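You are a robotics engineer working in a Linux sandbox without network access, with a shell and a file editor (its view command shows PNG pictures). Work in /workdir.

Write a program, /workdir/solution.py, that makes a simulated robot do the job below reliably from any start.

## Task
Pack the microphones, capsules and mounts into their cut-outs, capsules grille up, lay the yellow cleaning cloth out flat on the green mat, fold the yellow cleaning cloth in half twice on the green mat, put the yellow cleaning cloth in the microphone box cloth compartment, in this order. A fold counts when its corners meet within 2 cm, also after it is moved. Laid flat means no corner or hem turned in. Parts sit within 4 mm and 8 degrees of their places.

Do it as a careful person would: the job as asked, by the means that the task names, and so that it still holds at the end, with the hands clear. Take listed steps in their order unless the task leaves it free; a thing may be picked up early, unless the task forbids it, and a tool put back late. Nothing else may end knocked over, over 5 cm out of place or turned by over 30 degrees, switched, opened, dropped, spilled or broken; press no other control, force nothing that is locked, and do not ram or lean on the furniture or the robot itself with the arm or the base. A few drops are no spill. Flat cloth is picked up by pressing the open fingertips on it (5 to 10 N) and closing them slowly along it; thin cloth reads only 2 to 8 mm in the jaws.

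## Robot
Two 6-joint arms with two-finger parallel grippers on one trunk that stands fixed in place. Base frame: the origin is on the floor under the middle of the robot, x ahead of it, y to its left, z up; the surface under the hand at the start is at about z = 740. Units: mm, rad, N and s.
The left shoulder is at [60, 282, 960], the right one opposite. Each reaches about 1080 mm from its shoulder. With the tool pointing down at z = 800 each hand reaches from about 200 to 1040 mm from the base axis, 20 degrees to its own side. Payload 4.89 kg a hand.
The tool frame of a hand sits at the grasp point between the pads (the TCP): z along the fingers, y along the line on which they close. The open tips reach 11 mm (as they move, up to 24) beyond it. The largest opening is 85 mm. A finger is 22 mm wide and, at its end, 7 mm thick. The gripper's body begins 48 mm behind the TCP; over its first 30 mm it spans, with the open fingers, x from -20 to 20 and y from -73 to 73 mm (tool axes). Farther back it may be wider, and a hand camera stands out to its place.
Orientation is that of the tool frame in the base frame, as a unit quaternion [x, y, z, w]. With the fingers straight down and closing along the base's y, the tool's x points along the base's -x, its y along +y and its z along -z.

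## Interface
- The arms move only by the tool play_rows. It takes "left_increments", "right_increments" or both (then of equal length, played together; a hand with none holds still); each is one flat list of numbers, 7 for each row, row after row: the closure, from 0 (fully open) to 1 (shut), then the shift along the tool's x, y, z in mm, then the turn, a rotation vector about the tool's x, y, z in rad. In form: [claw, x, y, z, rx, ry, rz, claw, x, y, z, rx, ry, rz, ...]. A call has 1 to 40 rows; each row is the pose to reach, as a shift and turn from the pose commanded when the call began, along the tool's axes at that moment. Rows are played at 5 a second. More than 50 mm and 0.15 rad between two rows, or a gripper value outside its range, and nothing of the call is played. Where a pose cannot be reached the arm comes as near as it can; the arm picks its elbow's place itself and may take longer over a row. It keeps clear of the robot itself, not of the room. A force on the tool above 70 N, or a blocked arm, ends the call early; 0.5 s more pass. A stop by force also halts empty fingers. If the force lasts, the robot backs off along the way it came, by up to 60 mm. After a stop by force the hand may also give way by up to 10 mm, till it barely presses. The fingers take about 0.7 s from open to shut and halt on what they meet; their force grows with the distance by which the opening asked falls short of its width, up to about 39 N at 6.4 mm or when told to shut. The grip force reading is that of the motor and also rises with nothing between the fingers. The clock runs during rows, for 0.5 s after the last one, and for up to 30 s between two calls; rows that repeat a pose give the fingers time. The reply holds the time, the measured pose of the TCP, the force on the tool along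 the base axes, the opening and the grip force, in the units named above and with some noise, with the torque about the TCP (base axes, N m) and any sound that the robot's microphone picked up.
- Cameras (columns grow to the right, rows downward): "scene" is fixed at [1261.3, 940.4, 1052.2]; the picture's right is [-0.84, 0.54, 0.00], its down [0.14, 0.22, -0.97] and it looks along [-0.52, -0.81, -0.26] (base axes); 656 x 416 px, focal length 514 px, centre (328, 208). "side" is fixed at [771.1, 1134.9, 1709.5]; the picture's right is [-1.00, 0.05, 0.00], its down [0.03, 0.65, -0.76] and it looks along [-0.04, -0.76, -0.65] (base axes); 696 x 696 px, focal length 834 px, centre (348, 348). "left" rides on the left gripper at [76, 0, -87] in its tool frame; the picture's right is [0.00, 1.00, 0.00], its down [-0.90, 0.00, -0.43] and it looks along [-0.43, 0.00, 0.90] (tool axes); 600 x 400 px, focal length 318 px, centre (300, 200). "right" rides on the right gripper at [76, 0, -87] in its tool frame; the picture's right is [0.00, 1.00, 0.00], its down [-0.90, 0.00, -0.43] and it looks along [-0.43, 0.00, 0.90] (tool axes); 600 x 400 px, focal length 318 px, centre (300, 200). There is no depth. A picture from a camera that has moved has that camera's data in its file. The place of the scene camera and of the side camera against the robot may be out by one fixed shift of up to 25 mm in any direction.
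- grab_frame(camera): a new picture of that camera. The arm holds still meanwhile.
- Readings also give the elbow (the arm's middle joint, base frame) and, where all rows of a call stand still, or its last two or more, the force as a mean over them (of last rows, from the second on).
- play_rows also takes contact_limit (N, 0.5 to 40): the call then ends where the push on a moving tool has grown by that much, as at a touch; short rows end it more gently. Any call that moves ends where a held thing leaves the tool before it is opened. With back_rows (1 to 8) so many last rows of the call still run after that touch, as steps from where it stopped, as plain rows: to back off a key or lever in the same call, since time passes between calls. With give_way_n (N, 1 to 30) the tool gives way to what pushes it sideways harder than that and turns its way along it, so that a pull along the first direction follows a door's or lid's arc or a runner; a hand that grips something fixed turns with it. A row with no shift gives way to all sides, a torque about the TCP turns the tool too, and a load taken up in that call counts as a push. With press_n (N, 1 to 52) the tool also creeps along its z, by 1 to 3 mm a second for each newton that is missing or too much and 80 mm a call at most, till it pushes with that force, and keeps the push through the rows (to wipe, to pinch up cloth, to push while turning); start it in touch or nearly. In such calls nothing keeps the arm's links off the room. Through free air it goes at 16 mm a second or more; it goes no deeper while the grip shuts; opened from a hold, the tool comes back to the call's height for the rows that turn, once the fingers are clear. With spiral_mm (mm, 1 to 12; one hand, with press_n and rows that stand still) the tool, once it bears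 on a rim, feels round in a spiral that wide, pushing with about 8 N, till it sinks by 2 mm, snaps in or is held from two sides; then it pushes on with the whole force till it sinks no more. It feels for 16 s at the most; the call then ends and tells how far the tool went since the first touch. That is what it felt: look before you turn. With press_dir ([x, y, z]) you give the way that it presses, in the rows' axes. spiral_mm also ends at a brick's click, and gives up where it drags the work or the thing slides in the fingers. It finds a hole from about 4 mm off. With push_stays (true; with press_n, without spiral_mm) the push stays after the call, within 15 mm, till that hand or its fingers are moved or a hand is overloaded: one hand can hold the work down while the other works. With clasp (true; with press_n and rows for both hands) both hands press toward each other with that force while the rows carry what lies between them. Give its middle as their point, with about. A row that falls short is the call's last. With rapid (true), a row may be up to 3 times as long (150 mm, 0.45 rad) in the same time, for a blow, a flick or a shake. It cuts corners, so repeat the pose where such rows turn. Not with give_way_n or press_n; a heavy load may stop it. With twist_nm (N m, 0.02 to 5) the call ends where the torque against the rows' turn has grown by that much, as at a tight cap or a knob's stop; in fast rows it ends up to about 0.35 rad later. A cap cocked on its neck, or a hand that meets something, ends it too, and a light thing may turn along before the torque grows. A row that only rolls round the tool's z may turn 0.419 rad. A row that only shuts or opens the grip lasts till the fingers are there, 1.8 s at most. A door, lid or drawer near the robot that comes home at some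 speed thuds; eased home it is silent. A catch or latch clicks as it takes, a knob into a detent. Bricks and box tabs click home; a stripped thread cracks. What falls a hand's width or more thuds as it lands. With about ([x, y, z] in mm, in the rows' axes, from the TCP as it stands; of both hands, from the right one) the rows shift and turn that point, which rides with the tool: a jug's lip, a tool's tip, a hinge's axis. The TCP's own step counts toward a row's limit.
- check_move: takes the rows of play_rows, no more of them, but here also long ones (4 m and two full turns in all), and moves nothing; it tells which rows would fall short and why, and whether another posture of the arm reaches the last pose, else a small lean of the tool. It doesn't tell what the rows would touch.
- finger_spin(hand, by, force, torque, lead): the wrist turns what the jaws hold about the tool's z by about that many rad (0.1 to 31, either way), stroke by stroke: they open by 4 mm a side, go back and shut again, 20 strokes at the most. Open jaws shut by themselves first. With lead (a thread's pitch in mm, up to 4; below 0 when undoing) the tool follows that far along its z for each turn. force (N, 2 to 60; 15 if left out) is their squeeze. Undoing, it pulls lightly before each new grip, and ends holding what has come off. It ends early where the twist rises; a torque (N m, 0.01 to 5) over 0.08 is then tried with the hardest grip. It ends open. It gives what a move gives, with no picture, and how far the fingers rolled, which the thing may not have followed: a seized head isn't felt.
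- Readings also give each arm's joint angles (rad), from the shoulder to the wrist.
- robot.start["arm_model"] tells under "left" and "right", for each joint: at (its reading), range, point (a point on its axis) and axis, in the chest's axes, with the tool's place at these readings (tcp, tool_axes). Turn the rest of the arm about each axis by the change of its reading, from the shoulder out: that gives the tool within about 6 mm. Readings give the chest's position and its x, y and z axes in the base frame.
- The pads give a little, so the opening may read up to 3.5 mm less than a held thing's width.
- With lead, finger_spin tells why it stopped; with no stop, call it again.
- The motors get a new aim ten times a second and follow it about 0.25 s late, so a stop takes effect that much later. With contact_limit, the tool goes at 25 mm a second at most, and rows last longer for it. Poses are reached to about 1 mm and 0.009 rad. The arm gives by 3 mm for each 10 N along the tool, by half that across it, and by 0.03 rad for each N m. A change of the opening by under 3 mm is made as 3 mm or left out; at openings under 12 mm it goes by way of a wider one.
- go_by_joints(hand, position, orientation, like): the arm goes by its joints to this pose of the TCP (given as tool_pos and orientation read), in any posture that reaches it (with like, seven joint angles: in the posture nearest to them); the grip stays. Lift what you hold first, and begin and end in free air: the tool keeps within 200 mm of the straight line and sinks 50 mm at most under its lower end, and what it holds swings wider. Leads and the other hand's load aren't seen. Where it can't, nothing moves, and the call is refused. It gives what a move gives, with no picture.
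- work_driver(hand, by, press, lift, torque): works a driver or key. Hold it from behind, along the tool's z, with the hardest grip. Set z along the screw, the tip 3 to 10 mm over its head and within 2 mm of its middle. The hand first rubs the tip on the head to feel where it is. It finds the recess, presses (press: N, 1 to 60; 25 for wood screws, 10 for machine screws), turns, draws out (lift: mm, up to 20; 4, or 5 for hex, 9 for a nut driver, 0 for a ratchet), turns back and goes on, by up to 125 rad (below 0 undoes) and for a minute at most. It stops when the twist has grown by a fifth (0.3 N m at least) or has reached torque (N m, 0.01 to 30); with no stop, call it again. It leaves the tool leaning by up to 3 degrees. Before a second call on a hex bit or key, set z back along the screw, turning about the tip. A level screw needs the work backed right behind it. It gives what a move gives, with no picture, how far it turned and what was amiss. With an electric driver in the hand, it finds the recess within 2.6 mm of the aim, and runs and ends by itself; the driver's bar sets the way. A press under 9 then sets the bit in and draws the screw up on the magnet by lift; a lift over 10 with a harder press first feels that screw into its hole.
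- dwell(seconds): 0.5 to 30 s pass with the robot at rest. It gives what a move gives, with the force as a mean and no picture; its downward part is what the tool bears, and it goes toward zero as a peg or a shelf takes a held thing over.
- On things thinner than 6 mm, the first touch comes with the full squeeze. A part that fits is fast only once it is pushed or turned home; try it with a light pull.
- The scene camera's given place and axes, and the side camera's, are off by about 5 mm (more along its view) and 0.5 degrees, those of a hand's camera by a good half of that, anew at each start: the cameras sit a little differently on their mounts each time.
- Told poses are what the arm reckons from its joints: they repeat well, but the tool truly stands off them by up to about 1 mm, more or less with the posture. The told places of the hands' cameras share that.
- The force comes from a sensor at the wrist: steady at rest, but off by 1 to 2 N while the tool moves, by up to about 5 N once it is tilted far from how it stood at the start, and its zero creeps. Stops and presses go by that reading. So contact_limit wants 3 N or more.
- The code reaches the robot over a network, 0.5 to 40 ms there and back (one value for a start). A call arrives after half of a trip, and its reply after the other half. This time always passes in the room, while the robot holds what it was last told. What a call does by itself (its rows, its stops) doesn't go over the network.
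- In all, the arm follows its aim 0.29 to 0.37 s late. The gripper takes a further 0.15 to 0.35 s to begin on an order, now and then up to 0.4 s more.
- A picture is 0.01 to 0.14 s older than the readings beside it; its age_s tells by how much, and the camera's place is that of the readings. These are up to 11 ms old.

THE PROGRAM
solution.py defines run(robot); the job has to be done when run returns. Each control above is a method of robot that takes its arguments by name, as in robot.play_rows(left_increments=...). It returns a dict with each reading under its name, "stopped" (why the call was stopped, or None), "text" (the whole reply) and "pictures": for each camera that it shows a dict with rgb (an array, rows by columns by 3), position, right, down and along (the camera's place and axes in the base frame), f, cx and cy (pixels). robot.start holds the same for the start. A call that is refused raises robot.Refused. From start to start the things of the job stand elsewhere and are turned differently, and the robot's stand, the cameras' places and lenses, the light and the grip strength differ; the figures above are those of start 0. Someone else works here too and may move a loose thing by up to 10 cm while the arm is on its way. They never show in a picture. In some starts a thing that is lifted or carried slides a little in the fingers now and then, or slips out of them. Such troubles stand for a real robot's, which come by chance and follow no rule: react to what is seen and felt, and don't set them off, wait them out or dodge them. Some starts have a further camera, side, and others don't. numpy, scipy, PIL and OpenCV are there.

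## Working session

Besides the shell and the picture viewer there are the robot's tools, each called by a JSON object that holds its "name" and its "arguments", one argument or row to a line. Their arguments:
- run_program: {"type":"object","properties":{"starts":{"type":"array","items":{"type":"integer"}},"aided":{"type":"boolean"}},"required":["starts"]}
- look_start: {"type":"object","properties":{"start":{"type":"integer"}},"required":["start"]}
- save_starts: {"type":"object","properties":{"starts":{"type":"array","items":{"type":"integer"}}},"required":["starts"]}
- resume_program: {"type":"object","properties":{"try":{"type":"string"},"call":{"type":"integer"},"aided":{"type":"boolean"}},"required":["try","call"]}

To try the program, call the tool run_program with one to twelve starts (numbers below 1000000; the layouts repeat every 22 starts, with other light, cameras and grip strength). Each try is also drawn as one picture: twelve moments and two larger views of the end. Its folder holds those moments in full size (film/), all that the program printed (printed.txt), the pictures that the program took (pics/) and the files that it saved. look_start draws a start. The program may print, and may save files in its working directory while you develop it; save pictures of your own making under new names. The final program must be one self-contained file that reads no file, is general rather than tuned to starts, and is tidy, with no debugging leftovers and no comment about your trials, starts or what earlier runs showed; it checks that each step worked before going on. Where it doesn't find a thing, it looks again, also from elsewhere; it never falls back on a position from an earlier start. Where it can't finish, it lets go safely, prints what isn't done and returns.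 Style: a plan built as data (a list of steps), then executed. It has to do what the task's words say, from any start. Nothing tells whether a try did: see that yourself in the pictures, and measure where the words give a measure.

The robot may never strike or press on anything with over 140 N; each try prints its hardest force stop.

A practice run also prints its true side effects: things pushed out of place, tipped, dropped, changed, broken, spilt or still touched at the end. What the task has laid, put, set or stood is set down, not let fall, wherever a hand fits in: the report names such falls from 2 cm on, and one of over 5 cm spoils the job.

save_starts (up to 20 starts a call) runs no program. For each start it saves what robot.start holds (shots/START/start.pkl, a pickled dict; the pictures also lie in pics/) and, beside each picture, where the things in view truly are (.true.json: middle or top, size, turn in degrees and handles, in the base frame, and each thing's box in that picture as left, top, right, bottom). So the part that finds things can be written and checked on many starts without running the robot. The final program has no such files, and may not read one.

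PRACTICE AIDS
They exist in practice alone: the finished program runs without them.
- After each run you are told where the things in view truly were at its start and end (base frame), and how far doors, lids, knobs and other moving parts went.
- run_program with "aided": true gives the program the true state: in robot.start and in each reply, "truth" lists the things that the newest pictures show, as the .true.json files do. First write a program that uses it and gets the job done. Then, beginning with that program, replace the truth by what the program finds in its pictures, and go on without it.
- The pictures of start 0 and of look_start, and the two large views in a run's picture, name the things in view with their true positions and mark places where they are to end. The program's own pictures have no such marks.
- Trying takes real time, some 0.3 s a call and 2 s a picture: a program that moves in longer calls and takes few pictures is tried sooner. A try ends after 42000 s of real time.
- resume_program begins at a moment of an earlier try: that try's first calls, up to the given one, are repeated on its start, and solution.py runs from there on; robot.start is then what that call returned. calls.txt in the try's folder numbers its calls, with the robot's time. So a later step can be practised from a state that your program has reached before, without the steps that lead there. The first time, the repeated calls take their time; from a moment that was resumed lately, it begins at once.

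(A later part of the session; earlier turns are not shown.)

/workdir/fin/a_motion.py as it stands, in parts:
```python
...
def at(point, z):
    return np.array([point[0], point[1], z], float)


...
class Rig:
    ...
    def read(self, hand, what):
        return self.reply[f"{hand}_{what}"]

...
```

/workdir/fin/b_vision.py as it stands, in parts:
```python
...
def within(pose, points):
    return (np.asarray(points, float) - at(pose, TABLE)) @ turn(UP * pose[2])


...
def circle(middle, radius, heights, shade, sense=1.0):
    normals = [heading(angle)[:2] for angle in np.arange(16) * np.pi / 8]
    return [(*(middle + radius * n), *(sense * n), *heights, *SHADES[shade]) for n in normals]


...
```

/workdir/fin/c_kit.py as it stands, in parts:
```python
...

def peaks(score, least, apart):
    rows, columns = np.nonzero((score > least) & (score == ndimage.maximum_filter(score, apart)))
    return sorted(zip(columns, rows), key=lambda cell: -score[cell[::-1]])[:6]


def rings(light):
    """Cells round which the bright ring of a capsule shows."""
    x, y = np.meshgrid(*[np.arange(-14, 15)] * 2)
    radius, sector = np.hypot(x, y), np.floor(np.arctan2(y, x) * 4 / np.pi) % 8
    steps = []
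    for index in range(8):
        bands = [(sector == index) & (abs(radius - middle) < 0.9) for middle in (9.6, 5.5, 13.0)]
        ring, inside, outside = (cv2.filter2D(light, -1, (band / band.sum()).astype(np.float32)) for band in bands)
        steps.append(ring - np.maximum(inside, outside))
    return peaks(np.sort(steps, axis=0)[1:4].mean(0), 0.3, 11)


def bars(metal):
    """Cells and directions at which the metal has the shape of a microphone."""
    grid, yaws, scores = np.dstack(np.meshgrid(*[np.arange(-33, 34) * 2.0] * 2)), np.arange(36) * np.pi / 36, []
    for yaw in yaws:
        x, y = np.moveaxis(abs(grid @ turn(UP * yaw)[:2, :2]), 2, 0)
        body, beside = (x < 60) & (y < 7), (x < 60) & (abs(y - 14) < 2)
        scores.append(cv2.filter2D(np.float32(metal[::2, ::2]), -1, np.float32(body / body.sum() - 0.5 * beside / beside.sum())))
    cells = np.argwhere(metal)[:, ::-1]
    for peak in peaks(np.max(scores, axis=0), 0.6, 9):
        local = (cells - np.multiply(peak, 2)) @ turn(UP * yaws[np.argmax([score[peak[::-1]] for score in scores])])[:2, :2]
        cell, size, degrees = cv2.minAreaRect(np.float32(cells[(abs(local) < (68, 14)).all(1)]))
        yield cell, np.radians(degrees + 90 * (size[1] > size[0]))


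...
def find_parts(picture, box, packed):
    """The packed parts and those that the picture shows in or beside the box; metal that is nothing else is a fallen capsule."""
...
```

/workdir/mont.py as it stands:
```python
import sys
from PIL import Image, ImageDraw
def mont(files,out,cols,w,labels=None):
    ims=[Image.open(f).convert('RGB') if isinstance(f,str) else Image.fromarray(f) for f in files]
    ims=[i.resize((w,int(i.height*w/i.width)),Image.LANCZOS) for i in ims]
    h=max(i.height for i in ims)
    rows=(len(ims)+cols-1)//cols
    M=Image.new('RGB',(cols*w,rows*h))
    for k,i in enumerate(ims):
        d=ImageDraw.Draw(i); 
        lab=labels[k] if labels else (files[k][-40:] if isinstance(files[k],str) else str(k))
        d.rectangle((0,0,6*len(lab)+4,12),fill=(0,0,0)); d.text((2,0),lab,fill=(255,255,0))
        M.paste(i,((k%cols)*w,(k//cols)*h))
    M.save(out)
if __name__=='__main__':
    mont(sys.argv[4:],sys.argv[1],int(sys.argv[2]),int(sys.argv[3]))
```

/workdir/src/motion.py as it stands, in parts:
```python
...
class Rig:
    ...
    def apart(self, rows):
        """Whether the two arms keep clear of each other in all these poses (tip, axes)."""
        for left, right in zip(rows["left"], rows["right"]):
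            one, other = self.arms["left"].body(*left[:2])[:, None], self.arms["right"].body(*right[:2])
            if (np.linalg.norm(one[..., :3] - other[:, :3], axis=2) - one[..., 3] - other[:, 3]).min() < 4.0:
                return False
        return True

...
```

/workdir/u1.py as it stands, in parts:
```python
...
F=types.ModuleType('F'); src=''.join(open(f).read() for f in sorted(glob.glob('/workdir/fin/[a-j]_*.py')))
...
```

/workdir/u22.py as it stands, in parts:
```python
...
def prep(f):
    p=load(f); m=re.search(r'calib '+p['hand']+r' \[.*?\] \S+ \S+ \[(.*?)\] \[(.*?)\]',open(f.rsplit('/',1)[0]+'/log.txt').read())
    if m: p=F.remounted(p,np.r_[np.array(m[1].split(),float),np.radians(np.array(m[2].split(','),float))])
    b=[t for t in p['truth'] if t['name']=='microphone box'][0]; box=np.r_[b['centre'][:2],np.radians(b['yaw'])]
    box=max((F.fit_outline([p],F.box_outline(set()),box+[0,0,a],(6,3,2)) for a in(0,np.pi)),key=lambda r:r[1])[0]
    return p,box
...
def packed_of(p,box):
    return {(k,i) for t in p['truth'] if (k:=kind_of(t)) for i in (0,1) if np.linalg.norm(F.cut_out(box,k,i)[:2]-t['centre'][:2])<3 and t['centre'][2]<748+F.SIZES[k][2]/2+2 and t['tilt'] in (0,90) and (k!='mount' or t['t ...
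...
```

```bash
cd /workdir; cat u1.py u22.py u24.py; cat y4.py wall.py fin/dev.py
```

```text
"""Loads the final-form code as a module F, with picture loader."""
import pickle,cv2,numpy as np,glob,types,sys
F=types.ModuleType('F'); src=''.join(open(f).read() for f in sorted(glob.glob('/workdir/fin/[a-j]_*.py')))
F.log=lambda *a: print(*a) if F.VERB else None; F.VERB=False
exec(compile(src,'fin','exec'),F.__dict__)
np.set_printoptions(precision=1,suppress=True,linewidth=200,legacy='1.25')
def load(f):
    d=pickle.load(open(f,'rb')); d['rgb']=cv2.imdecode(d['png'],cv2.IMREAD_COLOR)
    for k in('position','right','down','along'): d[k]=np.array(d[k],float)
    h='left' if 'left' in f.split('/')[-1] else 'right'; d['hand']=h
    d['opening']=d['reading'].get(h+'_opening',85)
    return d
"""evaluates find_parts on drop pictures; draws results"""
from u1 import *
from mont import mont
import re
from multiprocessing import Pool
KIND={'pencil microphone':'microphone','microphone capsule':'capsule'}
def prep(f):
    p=load(f); m=re.search(r'calib '+p['hand']+r' \[.*?\] \S+ \S+ \[(.*?)\] \[(.*?)\]',open(f.rsplit('/',1)[0]+'/log.txt').read())
    if m: p=F.remounted(p,np.r_[np.array(m[1].split(),float),np.radians(np.array(m[2].split(','),float))])
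    b=[t for t in p['truth'] if t['name']=='microphone box'][0]; box=np.r_[b['centre'][:2],np.radians(b['yaw'])]
    box=max((F.fit_outline([p],F.box_outline(set()),box+[0,0,a],(6,3,2)) for a in(0,np.pi)),key=lambda r:r[1])[0]
    return p,box
def kind_of(t): return KIND.get(t['name'],'mount' if 'mount' in t['name'] else None)
def packed_of(p,box):
    return {(k,i) for t in p['truth'] if (k:=kind_of(t)) for i in (0,1) if np.linalg.norm(F.cut_out(box,k,i)[:2]-t['centre'][:2])<3 and t['centre'][2]<748+F.SIZES[k][2]/2+2 and t['tilt'] in (0,90) and (k!='mount' or t['tilt']==0) and np.linalg.norm(F.on_level(p,[300,200],768)[:2]-t['centre'][:2])>14}
def aim(p):
    return F.on_level(p,[300,124],760)[:2] if p['position'][2]>935 and abs(p['position'][2]-940)<2 else np.array(p['reading'][p['hand']+'_tool_pos'][:2])
def examine(p,q):
    return F.examine_mount(p,q) if q.kind=='mount' else q if q.stands else F.examine_capsule(p,q)
def one(f):
    p,box=prep(f); parts=F.find_parts(p,box,packed_of(p,box)); close=bool(p['position'][2]<970); exam=abs(p['position'][2]-940)<2
    if p['opening']<80: return 'x',0,[]
    pass; out=[]; used=set(); n=0
    parts=[examine(p,q) if exam and np.linalg.norm(q.pose[:2]-aim(p))<30 else q for q in parts]
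    for t in p['truth']:
        k=KIND.get(t['name'],'mount' if 'mount' in t['name'] else None)
        if not k: continue
        c=np.array(t['centre'],float); tilt=t.get('tilt',0); up=k=='microphone' or tilt<35
        near=np.linalg.norm(c[:2]-aim(p))<15
        if close and not near: 
            used|={i for i,q in enumerate(parts) if np.linalg.norm(q.pose[:2]-c[:2])<25}; continue
        if not F.in_sight(p,F.project(p,c[None]+[0,0,10]),14).all(): used|={i for i,q in enumerate(parts) if np.linalg.norm(q.pose[:2]-c[:2])<25}; continue
        n+=1
        m=[(np.linalg.norm(q.pose[:2]-c[:2]),i) for i,q in enumerate(parts) if q.kind==k]
        d,i=min(m,default=(99,0)); w=F.within(box,c).round().astype(int).tolist()
        if d>20: out.append(f'MISS {k[:3]} {w} t{tilt}')
        else:
            used.add(i); st=getattr(parts[i],'stands',True)
            if not exam and k=='mount' and not up: continue
            if st!=up or d>5: out.append(f'{"OK" if st==up else "WRONG"} {k[:3]} {w} t{tilt} d{d:.0f}')
    out+=[f'FALSE {q.kind[:3]} {F.within(box,F.at(q.pose,0))[:2].round().tolist()} {getattr(q,"stands","")}' for i,q in enumerate(parts) if i not in used and (not close or np.linalg.norm(q.pose[:2]-aim(p))<40)]
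    return f[14:18]+':'+str(int(f[20:23]))+'ce'[int(exam)]*close,n,out
if __name__=='__main__':
    fs=[f for f in sorted(glob.glob(f'runs/{sys.argv[1]}_start*/p*.pkl')) if int(f.split('/p')[-1][:3])>=8]
    import collections; C=collections.Counter(); seen=set()
    with Pool(2) as P:
        for name,n,out in P.imap(one,fs):
            C['n']+=n
            for o in out: C[o.split()[0]]+=1
            new=[o for o in out if (name[:4],name[-1]=='c',re.sub(r'(\d)\d\b',r'\1',o)[:24]) not in seen]; seen|={(name[:4],name[-1]=='c',re.sub(r'(\d)\d\b',r'\1',o)[:24]) for o in out}
            if new: print(name,'; '.join(new))
    print(C)
"""u24.py RUN cols s:p,p  draws detections on box charts"""
from u22 import *
ims=[];labs=[]
for a in sys.argv[3:]:
  s,ks=a.split(':')
  for k in map(int,ks.split(',')):
    p,box=prep(glob.glob(f'runs/{sys.argv[1]}_start{s}/p{k:03d}_*.pkl')[0])
    F.VERB=True; print(s,k); parts=[examine(p,q) if abs(p['position'][2]-940)<2 and np.linalg.norm(q.pose[:2]-aim(p))<30 else q for q in F.find_parts(p,box,packed_of(p,box))]; F.VERB=False
    ch=F.Chart(p,box,180.,F.FLOOR+22,.8); im=np.clip(ch.rgb*1.3,0,255).astype(np.uint8)
    for q in parts:
        h=np.array(q.size[:2])/2; pts=F.placed(q.pose,[(h[0],-h[1],0),(h[0]+(0 if q.stands else 6),0,0),(h[0],h[1],0),(-h[0],h[1],0),(-h[0],-h[1],0)]); pts[:,2]=740+q.level+14
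        pts=F.on_level(p,F.project(p,pts),740+30)
        cv2.polylines(im,[ch.cell(pts).round().astype(np.int32)],True,(0,255,0) if q.stands else (255,0,0),1)
    im=im[:,60:-60].copy(); cv2.putText(im,f'{s}:{k}',(2,14),0,.5,(255,255,0)); ims.append(im)
c=int(sys.argv[2]); ims+= [0*ims[0]]*(-len(ims)%c)
cv2.imwrite('v/a.jpg',np.vstack([np.hstack(ims[i:i+c]) for i in range(0,len(ims),c)])[...,::-1])
def main(robot):
    sc=Scene(robot); pk=Packer(sc); rig=sc.rig; rng=np.random.default_rng(int(robot.start['left_tool_pos'][0]*10)); todo=[0]
    mv=rig.move
    def move(step=45.,hold=0,options=None,**ways):
        if step==22 and hold==2 and todo[0]:
            todo[0]=0; (hand,((top,),(over,ax1))),=ways.items(); arm=sc.arms[hand]
            u=rng.uniform(.1,1); spot=top+u*(over-top); d=unit(over-top)
            ax=turn(arm.axes[:,1]*rng.choice([0,1,1])*rng.normal(0,.3))@turn(u*Rotation.from_matrix(ax1@arm.axes.T).as_rotvec())@arm.axes
            mv(step=22,**{hand:[(top,),(spot-d*20,ax),(spot,None,34.),(spot+d*22,),(spot+d*22+UP*20,)]})
            mv(hold=2,**{hand:[(None,None,0.)]}); log('DROPPED'); return None
        return mv(step,hold,options,**ways)
    rig.move=move
    def pack(kind,index,first=set()):
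        if (kind,index) not in first: first.add((kind,index)); todo[0]=rng.random()<{'microphone':.6,'capsule':.8,'mount':.8}[kind]
        Packer.pack(pk,kind,index)
    pk.pack=pack
    _pg=pk.nudge
    _s=pk.search
    def search(kind,index,attempt):
        r=_s(kind,index,attempt)
        log('TRUE',[(within(sc.box,np.array(t['centre'],float)).round().astype(int).tolist(),t['tilt']) for t in robot.truth if ('pencil' if kind=='microphone' else kind) in t['name']])
        if robot.t>520: raise KeyboardInterrupt
        return r
    pk.search=search
    def let_go():
        for hand in HANDS: pk.let_go(hand,max(sc.arms[hand].opening,36.))
    print(execute(make_plan(sc,pk,Flattener(sc),Folder(sc))[:8],(Halt,robot.Refused),let_go))
WALL[0]=900


import pickle, time, traceback
np.set_printoptions(precision=1, suppress=True, linewidth=200, legacy='1.25')
_LOG = open("log.txt", "w")
def log(*a):
    print(*a, file=_LOG, flush=True)
class DevRobot:
    def __init__(s, robot):
        s.r = robot; s.start = dict(robot.start); s.start.setdefault('arm_model', {'left': {'point': [[60, 420, 0]]}, 'right': {'point': [[60, -420, 0]]}}); s.Refused = robot.Refused; s.n = 0; s.truth = robot.start.get("truth"); s.t = 0; s.last = robot.start; s.calls = 0
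    def __getattr__(s, name):
        f = getattr(s.r, name)
        def g(**kw):
            r = f(**kw); s.calls += 1
            if r.get("truth"): s.truth = r["truth"]
            if "time" in r:
                rows = max([len(v) // 7 for k, v in kw.items() if k.endswith("_increments")] or [0])
                if r["time"] - s.t < rows / 5 and not r["stopped"]: log("EARLY", r["text"].replace("\n", " | ")[:1500])
                s.t = r["time"]; s.last = r
                hs = [h for h in HANDS if h + "_increments" in kw]
                log(f"  #{s.calls} t={s.t} n={max([len(kw[h+'_increments'])//7 for h in hs] or [0])}", *[f"{h[0]} {r[h+'_tool_pos']} F{r[h+'_force']} o{r[h+'_opening']} g{r[h+'_grip_force']}" for h in hs], *([r["stopped"][:150]] if r["stopped"] else []), *[f"{k}: {v}" for k, v in r.items() if "sound" in k or "short" in k or "heard" in k])
            if name == "grab_frame":
                s.n += 1
                p = r["pictures"][kw["camera"]]
                d = {k: v for k, v in p.items() if k != "rgb"}
                d.update(png=cv2.imencode(".png", p["rgb"])[1], truth=r.get("truth"), reading={k: v for k, v in s.last.items() if k not in ("pictures", "text", "truth")}, call=s.calls)
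                pickle.dump(d, open(f"p{s.n:03d}_{kw['camera']}.pkl", "wb"))
                c = s.thing("yellow cleaning cloth")
                log(f"  #{s.calls} pic p{s.n:03d} {kw['camera']}", *([np.array(c[0]["own_corners"]).astype(int).tolist(), c[0]["lies_open"], c[0]["top_z"]] if c and r.get("truth") else []))
            return r
        return g
    def thing(s, name):
        return [x for x in (s.truth or []) if x["name"] == name]
WALL = [1e9]
def truth(scene):
    T=scene.rig.robot.thing('yellow cleaning cloth')
    return (within(scene.mat,np.array(T[0]['own_corners'],float)),T[0]['lies_open'],T[0]['top_z']-740) if T else (np.zeros((4,3)),0,0)
def stage(scene,name,outline=None):
    c,o,z=truth(scene)
    d=dict(name=name,pic=scene.rig.robot.n,t=scene.rig.robot.t,true=c.round().tolist(),open=o,top=z,spread=float(np.linalg.norm(c[:,None,:2]-c[:,:2],axis=2).max().round()),spread3=float(np.linalg.norm(c[:,None]-c,axis=2).max().round()))
    if outline is not None:
        q=quadrangle(outline,scene.mat); d.update(area=round(area_of(outline)/292**2,3),quad=[within(scene.mat,k.point)[:2].round().tolist() for k in q],gaps=[round(k.gap,1) for k in q])
    log('STAGE',d)
_see=Scene.see_cloth
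def see(scene,height=540.,*a):
    if height>500 and scene.rig.robot.t>WALL[0]: raise KeyboardInterrupt
    o=_see(scene,height,*a); stage(scene,{540:'look',360:'fold1',300:'fold2'}[int(height)],o); return o
Scene.see_cloth=see
_cs=Folder.check_stowed
def cs(f):
    try: _cs(f)
    finally: stage(f.scene,'stowed')
Folder.check_stowed=cs
def peek(f,name,cam='scene'):
    f.rig.picture(cam); c,o,z=truth(f.scene); log('PEEK',name,f.rig.robot.n,c.round().tolist(),'sp',np.linalg.norm(c[:,None]-c,axis=2).max().round(),[within(f.scene.mat,a.tip).round().tolist() for a in f.arms.values()],[f.rig.read(h,'opening') for h in HANDS])
_fo=Folder.follow
def fo(f,ways,step):
    if step==23.: peek(f,'gripped','left')
    r=_fo(f,ways,step)
    if step==23.: peek(f,'laid','left')
    return r
Folder.follow=fo
_run=run
def main(robot): _run(robot)
def run(robot):
    try: main(DevRobot(robot))
    except KeyboardInterrupt: print('out of time')
    except Exception as e: log(traceback.format_exc()); print('EXC',repr(e)[:100])
```

```bash
cd /workdir; cat fin/e_scene.py fin/j_plan.py fin/d_cloth.py
```

```text
# ---------------------------------------------------------------- looking

HOVER = 78.0                      # the open fingertips over the table, for a close look into the box


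def must(stopped):
    if stopped:
        raise Halt(stopped)


class Scene:
    """Takes the hands' cameras round, and keeps where the box, the mat and the cloth were last seen."""

    def __init__(self, robot):
        self.rig = Rig(robot)
        self.arms = self.rig.arms
        self.errors = {}
        self.packed = set()
        self.box = self.mat = self.edge = self.cloth = self.last_outline = None

    def on_mat(self, x, y, z=0.0):
        return placed(self.mat, [x, y, z])

    def rest_pose(self, hand):
        base = self.arms[hand].base
        return at(base + [340.0, -0.1 * base[1], 0.0], TABLE + 300), tool_down(0.0), FULL_OPEN

    def make_room(self):
        """Moves the hands apart, the way that leaves the most room between the arms."""
        shifts = [{hand: [(arm.tip + sign * 70 * heading(angle) + 30 * UP, arm.axes, arm.opening)]
                   for sign, (hand, arm) in zip((1, -1), self.arms.items())} for angle in np.arange(12) * np.pi / 6]
        for shift in sorted(shifts, key=self.rig.gap, reverse=True)[:3]:
            if not self.rig.move(**shift):
                return

    def travel(self, hand, tip, axes, opening):
        """Through free air to this pose, while the other hand goes to rest; tells whether it got there."""
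        def move(names):
            ways = {}
            for name in names:
                arm, goal = self.arms[name], (tip, axes, opening) if name == hand else self.rest_pose(name)
                if name == hand or np.linalg.norm(goal[0] - arm.tip) > 10:
                    ways[name] = [(at(arm.tip, max(min(goal[0][2], TABLE + 110), arm.tip[2])),), goal]
            return ways and self.rig.move(hold=2, **ways)

        for least in (50, 150):
            if self.rig.gap({}) < least:
                self.make_room()
            for order in ([HANDS], [[other_than(hand)], [hand]], [[hand], [other_than(hand)]]):
                if not any(map(move, order)):
                    self.arms[hand].sync(self.rig.reply)
                    return True
        return False

    def go(self, hand, tip, axes, opening=FULL_OPEN):
        if not self.travel(hand, tip, axes, opening):
            raise Halt(f"the {hand} hand is held up on its way")

    def picture(self, hand):
        picture = dict(self.rig.picture(hand), opening=self.arms[hand].opening)
        return remounted(picture, self.errors.get(hand, np.zeros(6)))

    def look(self, hand, target, height, yaw=None):
        """A picture from so high over the table, with the target in the middle of the free view."""
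        arm = self.arms[hand]
        bearing = arm.bearing(at(target, 0))
        views = []
        for lean, lower in itertools.product(np.arange(-0.3, 0.61, 0.03), (0, 40, 80, 120, 200)):
            axes = turn(np.cross(heading(bearing), UP) * lean) @ tool_down(bearing if yaw is None else yaw, -0.1)
            ray = axes @ unit([-0.215, 0.0, 1.0])
            tip = at(target, TABLE) + ray * max(height - lower, 200) / ray[2] - axes @ CAMERA
            views.append((abs(lean) + lower / 250 + 9 * (not arm.reaches(tip, axes, 8.0)), tip, axes))
        _, tip, axes = min(views, key=lambda view: view[0])
        self.go(hand, tip, axes)
        return self.picture(hand)

    def scan(self):
        """Pictures of the table from high up near the robot, one after the other."""
        for hand, yaw, lean in [("left", -0.4, 0.15), ("right", 0.3, 0.15), ("left", 0.4, 0.15),
                                ("right", -0.4, 0.15), ("left", -1.2, -0.2), ("left", 1.2, -0.2)]:
            self.go(hand, at(self.arms[hand].base * [1, 0.55, 1] + [440.0, 0, 0], TABLE + 430), tool_down(yaw, lean))
            yield self.picture(hand)

    def nearer_hand(self, point):
        return min(HANDS, key=lambda hand: np.linalg.norm(point[:2] - self.arms[hand].base[:2]) - 120 * (hand == "left"))

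    def locate_box(self):
        for picture in self.scan():
            rough = find_box(picture, [650, 0], 600)
            if rough is None:
                continue
            near = self.look(self.nearer_hand(rough), rough, 400)
            rough = find_box(near, rough, 150)
            if rough is not None:
                box, share, _ = fit_outline([near], box_outline(self.packed), rough, (8, 4, 2))
                log("box", box, share)
                if share > 0.5:
                    self.box = box
                    return self.calibrate(self.nearer_hand(box))
        raise Halt("the box is not to be seen")

    def calibrate(self, hand):
        """Finds, once, how the hand's camera truly sits, from views of the box with the hand turned and shifted."""
        if hand in self.errors:
            return
        arm, spot = self.arms[hand], placed(self.box, [0, -70, HOVER])
        ahead = heading(arm.bearing(spot))
        while arm.posture(spot, tool_down(0.0))[0] > arm.LONGEST - 25:
            spot = spot - 10 * ahead
        aside, pictures = 80 * np.cross(UP, ahead), []
        for shift, yaw in [(0, -1.7), (aside + 60 * UP, 0), (0, 0), (60 * UP - aside, 0), (0, 1.7)]:
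            self.go(hand, spot + shift, tool_down(angle_of(ahead) + yaw))
            pictures.append(self.picture(hand))
        box, share, error = fit_outline(pictures, box_outline(self.packed), self.box, (14, 7, 3, 2), True)
        log("calib", hand, box[:2], np.degrees(box[2]).round(2), round(share, 2), error[:3], np.degrees(error[3:]).round(2).tolist())
        if share < 0.62:
            raise Halt("the views of the box do not agree")
        self.box, self.errors[hand] = box, error

    def track_box(self, picture):
        """Updates the box's pose; False if the picture does not show it where it was."""
        box, share, _ = fit_outline([picture], box_outline(self.packed), self.box, (5, 3, 2))
        log("track", (box - self.box)[:2], np.degrees(box[2] - self.box[2]).round(2), round(share, 2))
        if share > 0.4:
            self.box = box
        return share > 0.4

    def inspect(self, attempt=0):
        """A picture of the whole box; each further attempt looks from elsewhere."""
        for _ in range(3):
            hand = min(self.errors, key=lambda name: np.linalg.norm(self.arms[name].base[:2] - self.box[:2]))
            bearing = self.arms[hand].bearing(at(self.box, 0))
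            yaw = bearing + wrap(self.box[2] - bearing, np.pi) + (0.0, 1.2, -1.2)[attempt % 3]
            picture = self.look(hand, self.box, 340 + 60 * (attempt % 2), yaw)
            if self.track_box(picture):
                return picture
            self.locate_box()
        raise Halt("the box is not where it seemed to be")

    def locate_mat(self):
        if "left" not in self.errors:
            self.inspect()
            self.calibrate("left")
        for picture in self.scan():
            chart = Chart(picture, np.array([650.0, 0, 0]), 700.0, 0.0, 5.0)
            for green in blobs(chart.shows("green"), 400)[:1]:
                around = chart.points[green].mean(0)
                mat, share = find_mat(self.look("left", around, 560), around)
                log("mat", mat, share)
                if share > 0.45:
                    self.mat = mat
                    return
        raise Halt("the mat is not to be seen")

    def locate_edge(self):
        for y, quarter in ((-50, 1), (60, 1), (-100, -1), (0, 2)):
            self.edge = find_front_edge(self.look("left", self.on_mat(-60, y), 360, self.mat[2] + quarter * np.pi / 2), self.mat)
            log("edge", self.edge)
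            if self.edge is not None:
                return
        raise Halt("the table's edge is not to be seen")

    def see_cloth(self, height=540.0, level=1.0, swing=0.0):
        """The outline of the whole cloth, whose edge lies at this level, seen from so high above."""
        around = self.on_mat(0, 100) if self.cloth is None else self.cloth
        elsewhere = itertools.cycle([self.on_mat(0, 300), self.on_mat(200, 0), self.on_mat(-100, -200), at(self.box, TABLE)])
        for attempt in range(9):
            yaw = self.mat[2] + swing + (0.0, 0.7, -0.5)[attempt % 3]
            picture = self.look("left", around - height / 22 * heading(yaw), min(height + 35 * attempt, 680), yaw)
            outline, whole = yellow_area(picture, around, height=level)
            if outline is None:
                around, height = next(elsewhere), max(height, 540.0)
                continue
            self.cloth = (outline.min(0) + outline.max(0)) / 2
            if whole and np.linalg.norm(self.cloth - around) < 120:
                self.last_outline = outline
                return outline
            around = self.cloth
        raise Halt("the cloth is not to be seen")


# ---------------------------------------------------------------- the plan

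Step = namedtuple("Step", "name action tries back_to", defaults=[3, None])       # after a failure, work goes on at `back_to` or here


def make_plan(scene, packer, flattener, folder):
    packing = [Step(f"pack {kind} {number}", partial(packer.pack, kind, index))
               for kind in ("microphone", "capsule", "mount") for number, index in ((1, 1), (2, 0))]
    flatten = "lay the cloth out flat"
    return [
        Step("find the box", scene.locate_box),
        *packing,
        Step("check the packed parts", packer.check, 3, packing[0].name),
        Step("find the mat", scene.locate_mat),
        Step("slide the box off the mat", packer.park_box),
        Step("find the table's edge", scene.locate_edge),
        Step(flatten, flattener.flatten, 6),
        Step("fold the cloth in half", folder.fold_once, 8, flatten),
        Step("fold it in half again", folder.fold_again, 6, flatten),
        Step("put it in its compartment", folder.stow, 6, flatten),
    ]


def execute(plan, failures, recover):
    """Does the steps in their order, going back where one fails; returns those that are left undone."""
    names, tries, index = [step.name for step in plan], [step.tries for step in plan], 0
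    while index < len(plan) and all(tries):
        step = plan[index]
        try:
            log("STEP", step.name)
            step.action()
            index += 1
        except failures as reason:
            print(f"{step.name}: {reason}")
            log("FAILED", step.name, reason)
            tries[index] -= 1
            index = names.index(step.back_to or step.name)
            recover()
    return names[index:]


def run(robot):
    scene = Scene(robot)
    packer, flattener, folder = Packer(scene), Flattener(scene), Folder(scene)

    def let_go():
        if scene.edge is None:
            for hand in HANDS:
                packer.let_go(hand, max(scene.arms[hand].opening, 36.0))
        else:
            folder.set_down()

    tidying = [Step("slide the box back", packer.return_box),
               Step("clear the hands", lambda: scene.go("left", *scene.rest_pose("left")))]
    undone = [name for plan in (make_plan(scene, packer, flattener, folder), tidying)
              for name in execute(plan, (Halt, robot.Refused), let_go)]
    print("Not done: " + "; ".join(undone) if undone else "All steps are done.")


# ---------------------------------------------------------------- the mat and the cloth

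MAT_HALF = (185.0, 200.0)         # the mat's x points away from the robot, its y to the left
SIDE = 292.0                      # of the square cloth


def find_mat(picture, around):
    """Pose of the mat and the share of its edge that the picture confirms."""
    def pattern(x, y):
        beyond = np.maximum(abs(x) - MAT_HALF[0], abs(y) - MAT_HALF[1])
        return [(beyond < 0) - 3.0 * ((beyond > 0) & (beyond < 30)), -3.0 * (beyond < 0)]

    pose = match(picture, around, 250, 0.0, ("green", "wood"), pattern, 0.2)
    if pose is None:
        return None, 0.0
    outline = np.array(rectangle((0, 0), MAT_HALF, 10, 20, (0, 0), "red"))
    fits = [fit_outline([picture], outline, pose + [0, 0, yaw], (12, 6, 3))[:2] for yaw in (0, np.pi / 2)]
    pose, share = max(fits, key=lambda fit: fit[1])
    return pose + [0, 0, np.pi * (heading(pose[2]) @ at(pose, 0) < 0)], share


def find_front_edge(picture, mat):
    """The mat's x at which the table ends before it, or None."""
    x, y = np.meshgrid(-MAT_HALF[0] - 5 - np.arange(150.0), np.arange(-MAT_HALF[1], MAT_HALF[1], 3.0))
    pixels = project(picture, placed(mat, np.dstack([x, y, 0 * x])))
    rgb = sample(picture["rgb"].astype(np.float32), pixels)
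    rows = (in_sight(picture, pixels) & (rgb[..., 1] - rgb[..., 2] < 0.19 * rgb.sum(2)))[:, :60].all(1)
    if rows.sum() < 15:
        return None
    profile = np.median(rgb[rows], axis=0)
    change = np.linalg.norm(profile[4:] - profile[:-4], axis=1)
    first = np.argmax(change > 0.5 * change.max())
    return x[0, 2 + first + change[first:first + 6].argmax()] if change.max() > 30 else None


def yellow_area(picture, around, half=450.0, height=1.0):
    """The outline of the largest yellow area as points 1 mm apart, and whether all of it is in sight."""
    chart = Chart(picture, np.r_[around[:2], 0.0], half, height, half / 450.0)
    found = blobs(ndimage.binary_opening(chart.shows("yellow"), iterations=2), 1500)
    ground = chart.shows("green", "wood")
    if not found or not ground.any():
        return None, False
    red, green, blue = np.moveaxis(chart.hue, 2, 0)
    pale = chart.seen & (green - blue > np.median((green - blue)[ground]) + 0.05) & (red - green < 0.8 * (green - blue))
    yellow = np.any(found, axis=0)
    mask = blobs(ndimage.binary_closing(pale & ndimage.binary_dilation(yellow, iterations=40), iterations=2) | yellow, 1)[0]
    contour = max(cv2.findContours(mask.astype(np.uint8), cv2.RETR_EXTERNAL, cv2.CHAIN_APPROX_NONE)[0], key=len)
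    points = chart.point(ndimage.gaussian_filter1d(contour[::-1, 0].astype(float), 1.0, axis=0, mode="wrap"))
    way = np.r_[0, np.cumsum(np.linalg.norm(np.diff(points, axis=0), axis=1))]
    points = np.stack([np.interp(np.arange(way[-1]), way, axis) for axis in points.T], 1)
    return points, not (mask & ~ndimage.binary_erosion(chart.seen, iterations=3)).any()


def bare_table(picture, mat, box):
    """A chart round the mat, and its cells on which nothing but the box stands."""
    chart = Chart(picture, mat, 760.0, 0.0, 2.0)
    wood, light, warmth = chart.shows("wood"), chart.rgb.sum(2), cv2.blur(chart.hue[..., 0] - chart.hue[..., 2], (3, 3))
    beside = wood & (clearance(chart.points, box, BOX_HALF) < 100)
    bare = wood & (light > 0.5 * np.median(light[beside])) & (warmth > 0.7 * np.median(warmth[beside]))
    bare |= clearance(chart.points, mat, MAT_HALF) < 8
    solid = placed(box, [(x * BOX_HALF[0], y * BOX_HALF[1], z) for x in (-1, 1) for y in (-1, 1) for z in (0, RIM + 8)])
    hull = cv2.convexHull(chart.cell(on_level(picture, project(picture, solid), TABLE)).round().astype(np.int32))
    hidden = cv2.fillConvexPoly(np.zeros(bare.shape, np.uint8), hull, 1)
    return chart, bare & ~chart.shows("yellow") | ndimage.binary_dilation(hidden, iterations=4)


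Corner = namedtuple("Corner", "point out angle gap hems lengths")


def straight_run(points):
    """A point on, the direction of and the length of the straight line with which these points begin."""
    best = None
    for count in range(20, len(points), 4):
        part = points[5:count]
        middle = part.mean(0)
        along = np.linalg.svd(part - middle, full_matrices=False)[2][0]
        if best and abs((part - middle) @ np.cross(UP, along)).max() > 1.5 + 0.012 * count:
            break
        if count <= 40:
            line = middle, along * np.sign(along @ (part[-1] - part[0]))
        best = (*line, float(count))
    return best


def corners_of(outline):
    """The outline's tips; `gap` tells by how much a tip falls short of the point where its two sides meet."""
    before, after = np.roll(outline, 16, 0) - outline, np.roll(outline, -16, 0) - outline
    bend = np.pi - np.arctan2(np.cross(after, before)[:, 2], (after * before).sum(1)) % (2 * np.pi)
    corners = []
    for index in np.flatnonzero((bend > 0.6) & (bend == ndimage.maximum_filter1d(bend, 25, mode="wrap"))):
        ahead = np.roll(outline, -index, 0)
        (first, one, long_one), (second, other, long_other) = (straight_run(way[:330]) for way in (ahead, ahead[::-1]))
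        meet = first + one * np.cross(second - first, other)[2] / max(np.cross(one, other)[2], 0.2)
        out = unit(np.cross(other - one, UP)) * -1.0
        gap = (meet - ahead[0]) @ out
        point = meet if np.linalg.norm(meet - ahead[0]) < 5 else ahead[0]
        corners.append(Corner(point, out, np.arccos(np.clip(one @ other, -1, 1)), gap, (one, other), (long_one, long_other)))
    return corners


def edge_point(path, distance, sense):
    """The first point of the outline, walked in this sense, that lies so far from its beginning, as a tip that is no corner."""
    index = int(np.argmax(np.linalg.norm(path - path[0], axis=1) > distance))
    along = sense * unit(path[(index + 15) % len(path)] - path[index - 15])
    return Corner(path[index], np.cross(along, UP), np.pi, 0.0, (along, -along), (0.0, 0.0))


def trueness(corner):
    """From 0 to 1: how much the tip looks like a corner of the cloth itself."""
    square = np.exp(-((corner.angle - np.pi / 2) / 0.3) ** 2)
    sharp = np.exp(-(max(corner.gap - 2.0, 0.0) / 3.0) ** 2)
    return square * sharp * np.sqrt(np.minimum(corner.lengths, 80).sum() / 160)


def area_of(outline):
    return abs(np.cross(outline - outline[0], np.roll(outline, 1, 0) - outline[0])[:, 2].sum()) / 2


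def quadrangle(outline, mat):
    """Corners where the sides of an open or folded cloth meet: near right, far right, far left and near left."""
    flat = within(mat, outline)[:, :2]
    rough = cv2.boxPoints(cv2.minAreaRect(np.float32(flat)))
    rough = rough[np.argsort([angle_of(point - rough.mean(0)) for point in rough])]
    lines = []
    for start, end in zip(np.roll(rough, 1, 0), rough):
        length = np.linalg.norm(end - start)
        along, off = ((flat - start) @ axis for axis in (unit(end - start), unit(end - start)[::-1] * [-1, 1]))
        near = flat[(abs(along - length / 2) < length / 2 - 15) & (abs(off) < 45)]
        dx, dy, x, y = cv2.fitLine(np.float32(near if len(near) > 10 else [start, end]), cv2.DIST_HUBER, 1.5, 0.01, 0.01).ravel()
        lines.append(np.cross([x, y, 1.0], [x + dx, y + dy, 1.0]))
    meets = np.cross(lines, np.roll(lines, -1, 0))
    points = placed(mat, np.c_[meets[:, :2] / meets[:, 2:], np.zeros(4)])
    corners = []
    for point, *others in zip(points, np.roll(points, -1, 0), np.roll(points, 1, 0)):
        hems = [unit(other - point) for other in others]
        out = -unit(hems[0] + hems[1])
        corners.append(Corner(point, out, np.arccos(hems[0] @ hems[1]), -((outline - point) @ out).max(),
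                              hems, [np.linalg.norm(other - point) for other in others]))
    return corners
```

```bash
cd /workdir; OMP_NUM_THREADS=1 python3 u24.py 042 4 2257:14,33,46,67 2264:20 2265:14 2248:32 2261:42
```

```text
2257 14
2257 33
2257 46
2257 67
2264 20
2265 14
2248 32
2261 42
```

View /workdir/v/a.jpg

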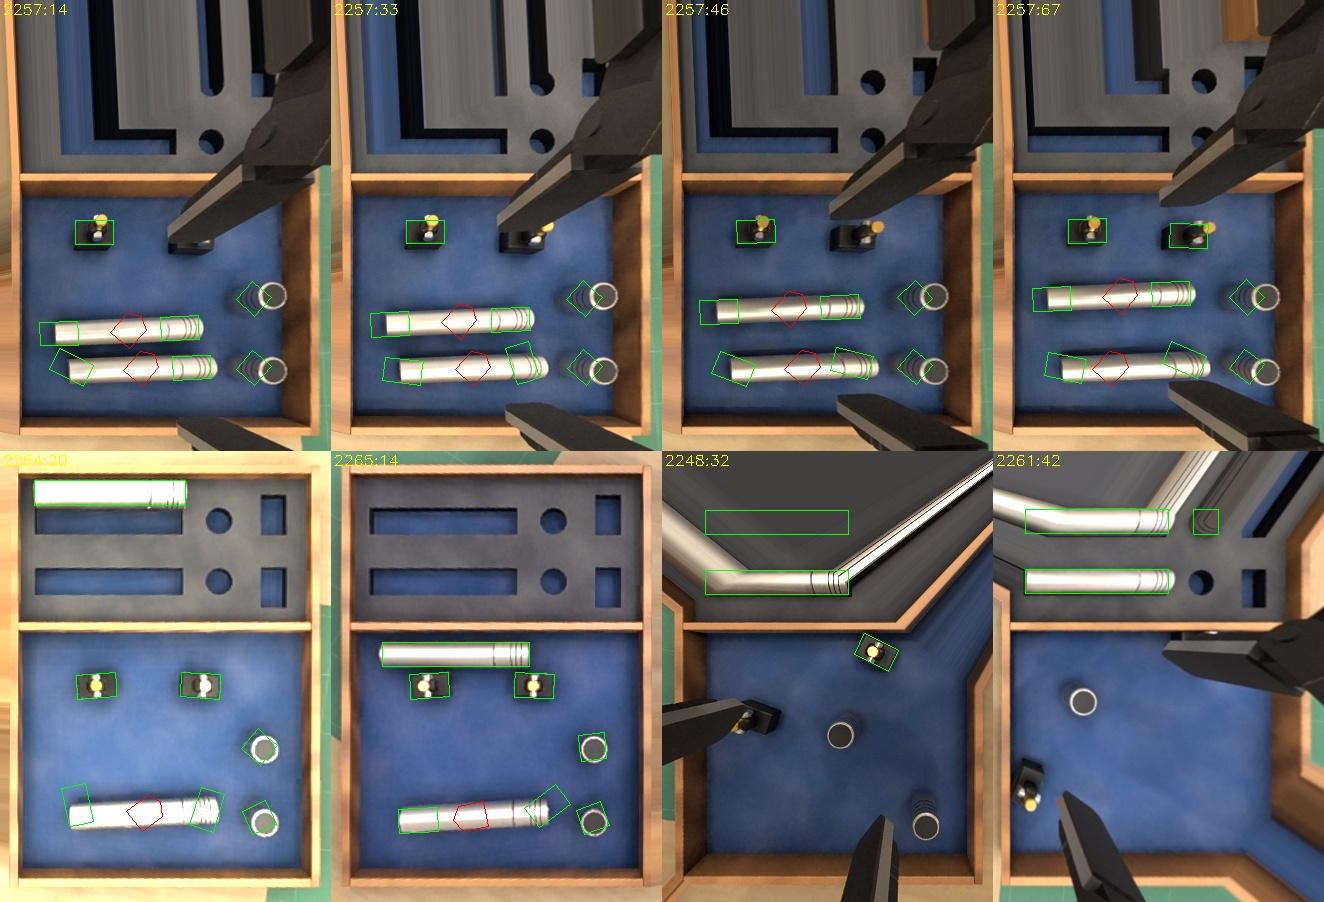

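```bash
cd /workdir; cat > u28.py <<'E'
from u22 import *
import sys
ims=[]
_b=F.bars; _r=F.rings; _p=F.peaks
def peaks(score,least,apart):
    r=_p(score,least,apart); print('  peaks',least,[(tuple(map(int,c)),round(float(score[c[::-1]]),2)) for c in _p(score,least*.5,apart)]); return r
F.peaks=peaks
def bars(metal):
    ims.append(np.uint8(metal*255)[110:-110,150:-150])
    for c,y in _b(metal): print('  bar',np.round(c),round(np.degrees(y),1)); yield c,y
F.bars=bars
_f=F.fit_outline
for a in sys.argv[2:]:
  s,ks=a.split(':')
  for k in map(int,ks.split(',')):
    F.fit_outline=_f
    p,box=prep(glob.glob(f'runs/{sys.argv[1]}_start{s}/p{k:03d}_*.pkl')[0])
    def fo(*a,**k):
        r=_f(*a,**k); print('    fit',F.within(box,F.at(r[0],0))[:2],round(r[1],2)); return r
    F.fit_outline=fo
    print(s,k); parts=F.find_parts(p,box,packed_of(p,box))
cv2.imwrite('v/a.jpg',np.hstack(ims))
E
OMP_NUM_THREADS=1 python3 u28.py 042 2257:14 2264:20 2248:32 2261:42
```

```text
2257 14
  peaks 0.6 [((210, 177), 1.0), ((210, 178), 1.0), ((210, 179), 1.0), ((210, 180), 1.0), ((210, 181), 1.0), ((210, 182), 1.0)]
  bar [421. 358.] 89.0
    fit [156.2  65.5] 0.0
  bar [421. 359.] 89.0
    fit [156.3  66.6] 0.0
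  bar [421. 360.] 89.0
    fit [156.3  67.7] 0.0
  bar [421. 361.] 89.1
    fit [156.4  68.8] 0.0
  bar [421. 362.] 89.1
    fit [156.8  70.4] 0.0
  bar [421. 364.] 89.1
    fit [156.9  72.6] 0.0
  peaks 0.3 [((374, 406), 1.18), ((374, 347), 1.09)]
    fit [ 79.3 115.4] 1.0
    fit [79.2 57.3] 1.0
    fit [-15.2 116.2] 0.0
    fit [-26.   84.3] 0.0
  peaks 0.8 [((238, 288), 2.71), ((313, 372), 2.11), ((325, 404), 2.04), ((206, 376), 2.03), ((216, 406), 1.9), ((364, 347), 1.14)]
    fit [-55.    1.9] 0.62
    fit [-54.7   1.5] 0.5
    fit [17.3 81.9] 0.56
    fit [17.3 81.9] 0.39
    fit [ 27.2 114.4] 0.62
    fit [ 27.1 115.2] 0.55
    fit [-84.3  86.8] 0.31
    fit [-84.4  86.7] 0.34
    fit [-73.6 115.6] 0.31
    fit [-73.8 115. ] 0.18
2264 20
  peaks 0.6 [((122, 71), 1.0), ((123, 71), 1.0), ((124, 71), 1.0), ((122, 72), 1.0), ((123, 72), 1.0), ((124, 72), 1.0)]
  bar [246. 143.] 0.0
    fit [ -44.2 -146.1] 1.0
  bar [246. 143.] 0.0
  bar [246. 143.] 0.0
  bar [246. 143.] 0.0
  bar [246. 143.] 0.0
  bar [246. 143.] 0.0
  peaks 0.3 [((369, 348), 1.08), ((369, 407), 1.0)]
    fit [77.7 57.7] 1.0
    fit [ 77.6 115.6] 1.0
    fit [-16.  112.3] 0.0
  peaks 0.8 [((235, 298), 2.58), ((328, 401), 1.95), ((218, 398), 1.95), ((321, 297), 1.75), ((363, 402), 1.15), ((264, 410), 0.98)]
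    fit [-55.1   7. ] 0.94
    fit [-55.4   7.6] 0.84
    fit [ 35.2 109. ] 0.81
    fit [ 35.2 109. ] 0.41
    fit [-71.  105.5] 0.44
    fit [-70.8 105. ] 0.23
    fit [29.6  7.2] 0.94
    fit [29.6  7.7] 0.84
2248 32
  peaks 0.6 [((124, 108), 0.76), ((125, 108), 0.76), ((126, 108), 0.76), ((127, 108), 0.76), ((128, 108), 0.76), ((129, 108), 0.76)]
  bar [257. 214.] 180.0
  bar [257. 214.] 180.0
  bar [257. 214.] 180.0
  bar [257. 214.] 180.0
  bar [257. 214.] 180.0
  bar [257. 214.] 180.0
  peaks 0.3 [((301, 336), 0.17)]
  peaks 0.8 [((327, 270), 2.38), ((308, 330), 0.7)]
    fit [ 38.5 -19.5] 0.0
    fit [ 38.  -19.7] 0.59
2261 42
  peaks 0.6 [((121, 106), 0.99), ((121, 107), 0.99), ((121, 84), 0.76), ((122, 84), 0.76), ((123, 84), 0.76), ((124, 84), 0.76)]
  bar [242. 214.] 0.0
  bar [242. 214.] 0.0
  bar [254. 166.] 180.0
  bar [254. 166.] 180.0
  bar [254. 166.] 180.0
  bar [254. 166.] 180.0
  peaks 0.3 [((229, 310), 0.3)]
  peaks 0.8 [((181, 382), 0.78), ((222, 304), 0.77)]
```

```bash
cd /workdir; python3 - <<'E'
s=open('fin/c_kit.py').read()
old=s[s.index("def peaks("):s.index("def rings(")]
new='''def peaks(score, least, apart):
    """The cells of the highest peaks, so far apart."""
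    tops, cells = np.float32(score * (score == ndimage.maximum_filter(score, apart))), []
    while tops.max() > least and len(cells) < 8:
        cells.append(cv2.minMaxLoc(tops)[3])
        cv2.circle(tops, cells[-1], apart, 0.0, -1)
    return cells


'''
s=s.replace(old,new).replace("mean(0), 0.3, 11)","mean(0), 0.12, 11)").replace("axis=0), 0.6, 9)","axis=0), 0.6, 8)")
open('fin/c_kit.py','w').write(s)
E
time OMP_NUM_THREADS=1 python3 u22.py 042
```

```text
2245:18 FALSE cap [-53.0, 116.0] False; FALSE mou [-70.0, 112.0] True
2245:38 FALSE mou [-34.0, 102.0] True
2245:52 MISS mou [76, -96, 34] t0
2245:60e WRONG mou [35, 11, 18] t90 d2
2245:75e WRONG mou [20, 18, 18] t90 d2
2246:8 MISS mou [-55, 8, 24] t0; FALSE cap [-61.0, 8.0] False; FALSE mou [-16.0, 101.0] True
2248:8 FALSE cap [-100.0, -275.0] True
2248:10 FALSE cap [-136.0, -283.0] True; FALSE cap [-162.0, -282.0] True
2248:15 FALSE mou [9.0, 100.0] True
2248:28 FALSE cap [-101.0, -287.0] True
2248:69 FALSE cap [-121.0, -252.0] True; FALSE cap [-181.0, -251.0] True
2250:8 FALSE cap [84.0, 268.0] True; FALSE mou [18.0, 100.0] True
2250:17 FALSE cap [138.0, 271.0] True; FALSE mou [-23.0, 82.0] True
2250:45e FALSE cap [72.0, -100.0] False
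2250:54 MISS mou [40, -56, 40] t28
2250:56e FALSE cap [68.0, -100.0] False
2250:61 FALSE cap [157.0, 254.0] True; FALSE cap [-206.0, 177.0] True; FALSE cap [99.0, 242.0] True
2250:68 MISS mou [39, -55, 40] t28
2251:51c MISS mou [91, -133, 24] t0
2253:21 FALSE cap [4.0, 103.0] False; FALSE mou [22.0, 101.0] True
2253:33 FALSE cap [-217.0, -199.0] True
2253:49 MISS mou [88, -79, 25] t91; FALSE cap [11.0, -128.0] False
2253:52 MISS mou [88, -80, 25] t91
2253:68 FALSE cap [9.0, -128.0] False
2253:80 FALSE cap [8.0, -128.0] False
2253:83c MISS mou [88, -79, 25] t91; FALSE mou [81.0, -99.0] True
2255:14 FALSE cap [-75.0, 151.0] False
2255:25 FALSE cap [-84.0, 141.0] False
2255:27 FALSE cap [-64.0, 141.0] False
2255:41 FALSE mou [-69.0, 116.0] True
2255:60 FALSE cap [63.0, -109.0] False
2255:65 FALSE cap [70.0, -96.0] False
2255:76c FALSE cap [76.0, -92.0] False
2255:79 MISS mou [81, -60, 34] t0
2255:80e FALSE cap [-71.0, 102.0] False
2257:12 FALSE cap [25.0, 114.0] False
2257:20 FALSE mou [35.0, 114.0] True
2257:27 FALSE mou [6.0, 104.0] True
2257:71 MISS cap [77, 116, 22] t0; FALSE mic [32.0, 117.0] True
2259:12 FALSE cap [18.0, 112.0] False; FALSE mou [5.0, 100.0] True
2259:27c FALSE mou [-11.0, 113.0] True
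2264:8 FALSE mic [118.0, 262.0] True
2264:10 OK mic [-26, 59, 18] t90 d8; OK mic [-19, 114, 18] t90 d12
2264:12 FALSE mou [21.0, 42.0] True; FALSE mou [-12.0, 35.0] True
2264:15 FALSE mou [1.0, 102.0] True
2264:18 FALSE cap [25.0, 110.0] False
2264:34e MISS cap [88, -77, 24] t124
2264:48 OK mou [90, -133, 31] t34 d10
2264:52e WRONG mou [91, -138, 31] t34 d6
2264:53c OK mou [-88, 132, 31] t34 d9
2264:54c OK mou [91, -138, 31] t34 d12
2264:55c OK mou [-89, 132, 31] t34 d7
2264:56 OK mou [93, -138, 32] t29 d9
2264:59c OK mou [-94, 133, 32] t29 d7
2264:62 OK mou [92, -138, 32] t29 d8
2264:66e WRONG mou [-61, 105, 18] t90 d2
2264:67c MISS mou [-61, 106, 18] t90; FALSE mou [-60.0, 126.0] True
2264:74e WRONG mou [-65, 95, 18] t90 d3
2264:76c MISS mou [-65, 95, 18] t90; FALSE mou [-64.0, 116.0] True
2264:84 OK mou [92, -138, 32] t29 d5
2265:12 FALSE mou [8.0, 102.0] True
2265:20 FALSE mou [-30.0, 100.0] True
2265:25 FALSE cap [247.0, -185.0] True
Counter({'n': 1962, 'FALSE': 77, 'MISS': 34, 'OK': 13, 'WRONG': 6})
real	5m1.462s
user	9m50.227s
sys	0m4.837s
```

```bash
cd /workdir; OMP_NUM_THREADS=1 python3 u24.py 042 4 2264:8,10,18 2257:71,12 2245:18 2246:8 2253:21; python3 - <<'E'
import sys; sys.argv=['x']
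from u22 import *
p,box=prep(glob.glob('runs/042_start2264/p008_*.pkl')[0]); cv2.imwrite('v/b.jpg',p['rgb'][...,::-1])
E
```

```text
2264 8
2264 10
2264 18
2257 71
2257 12
2245 18
2246 8
2253 21
```

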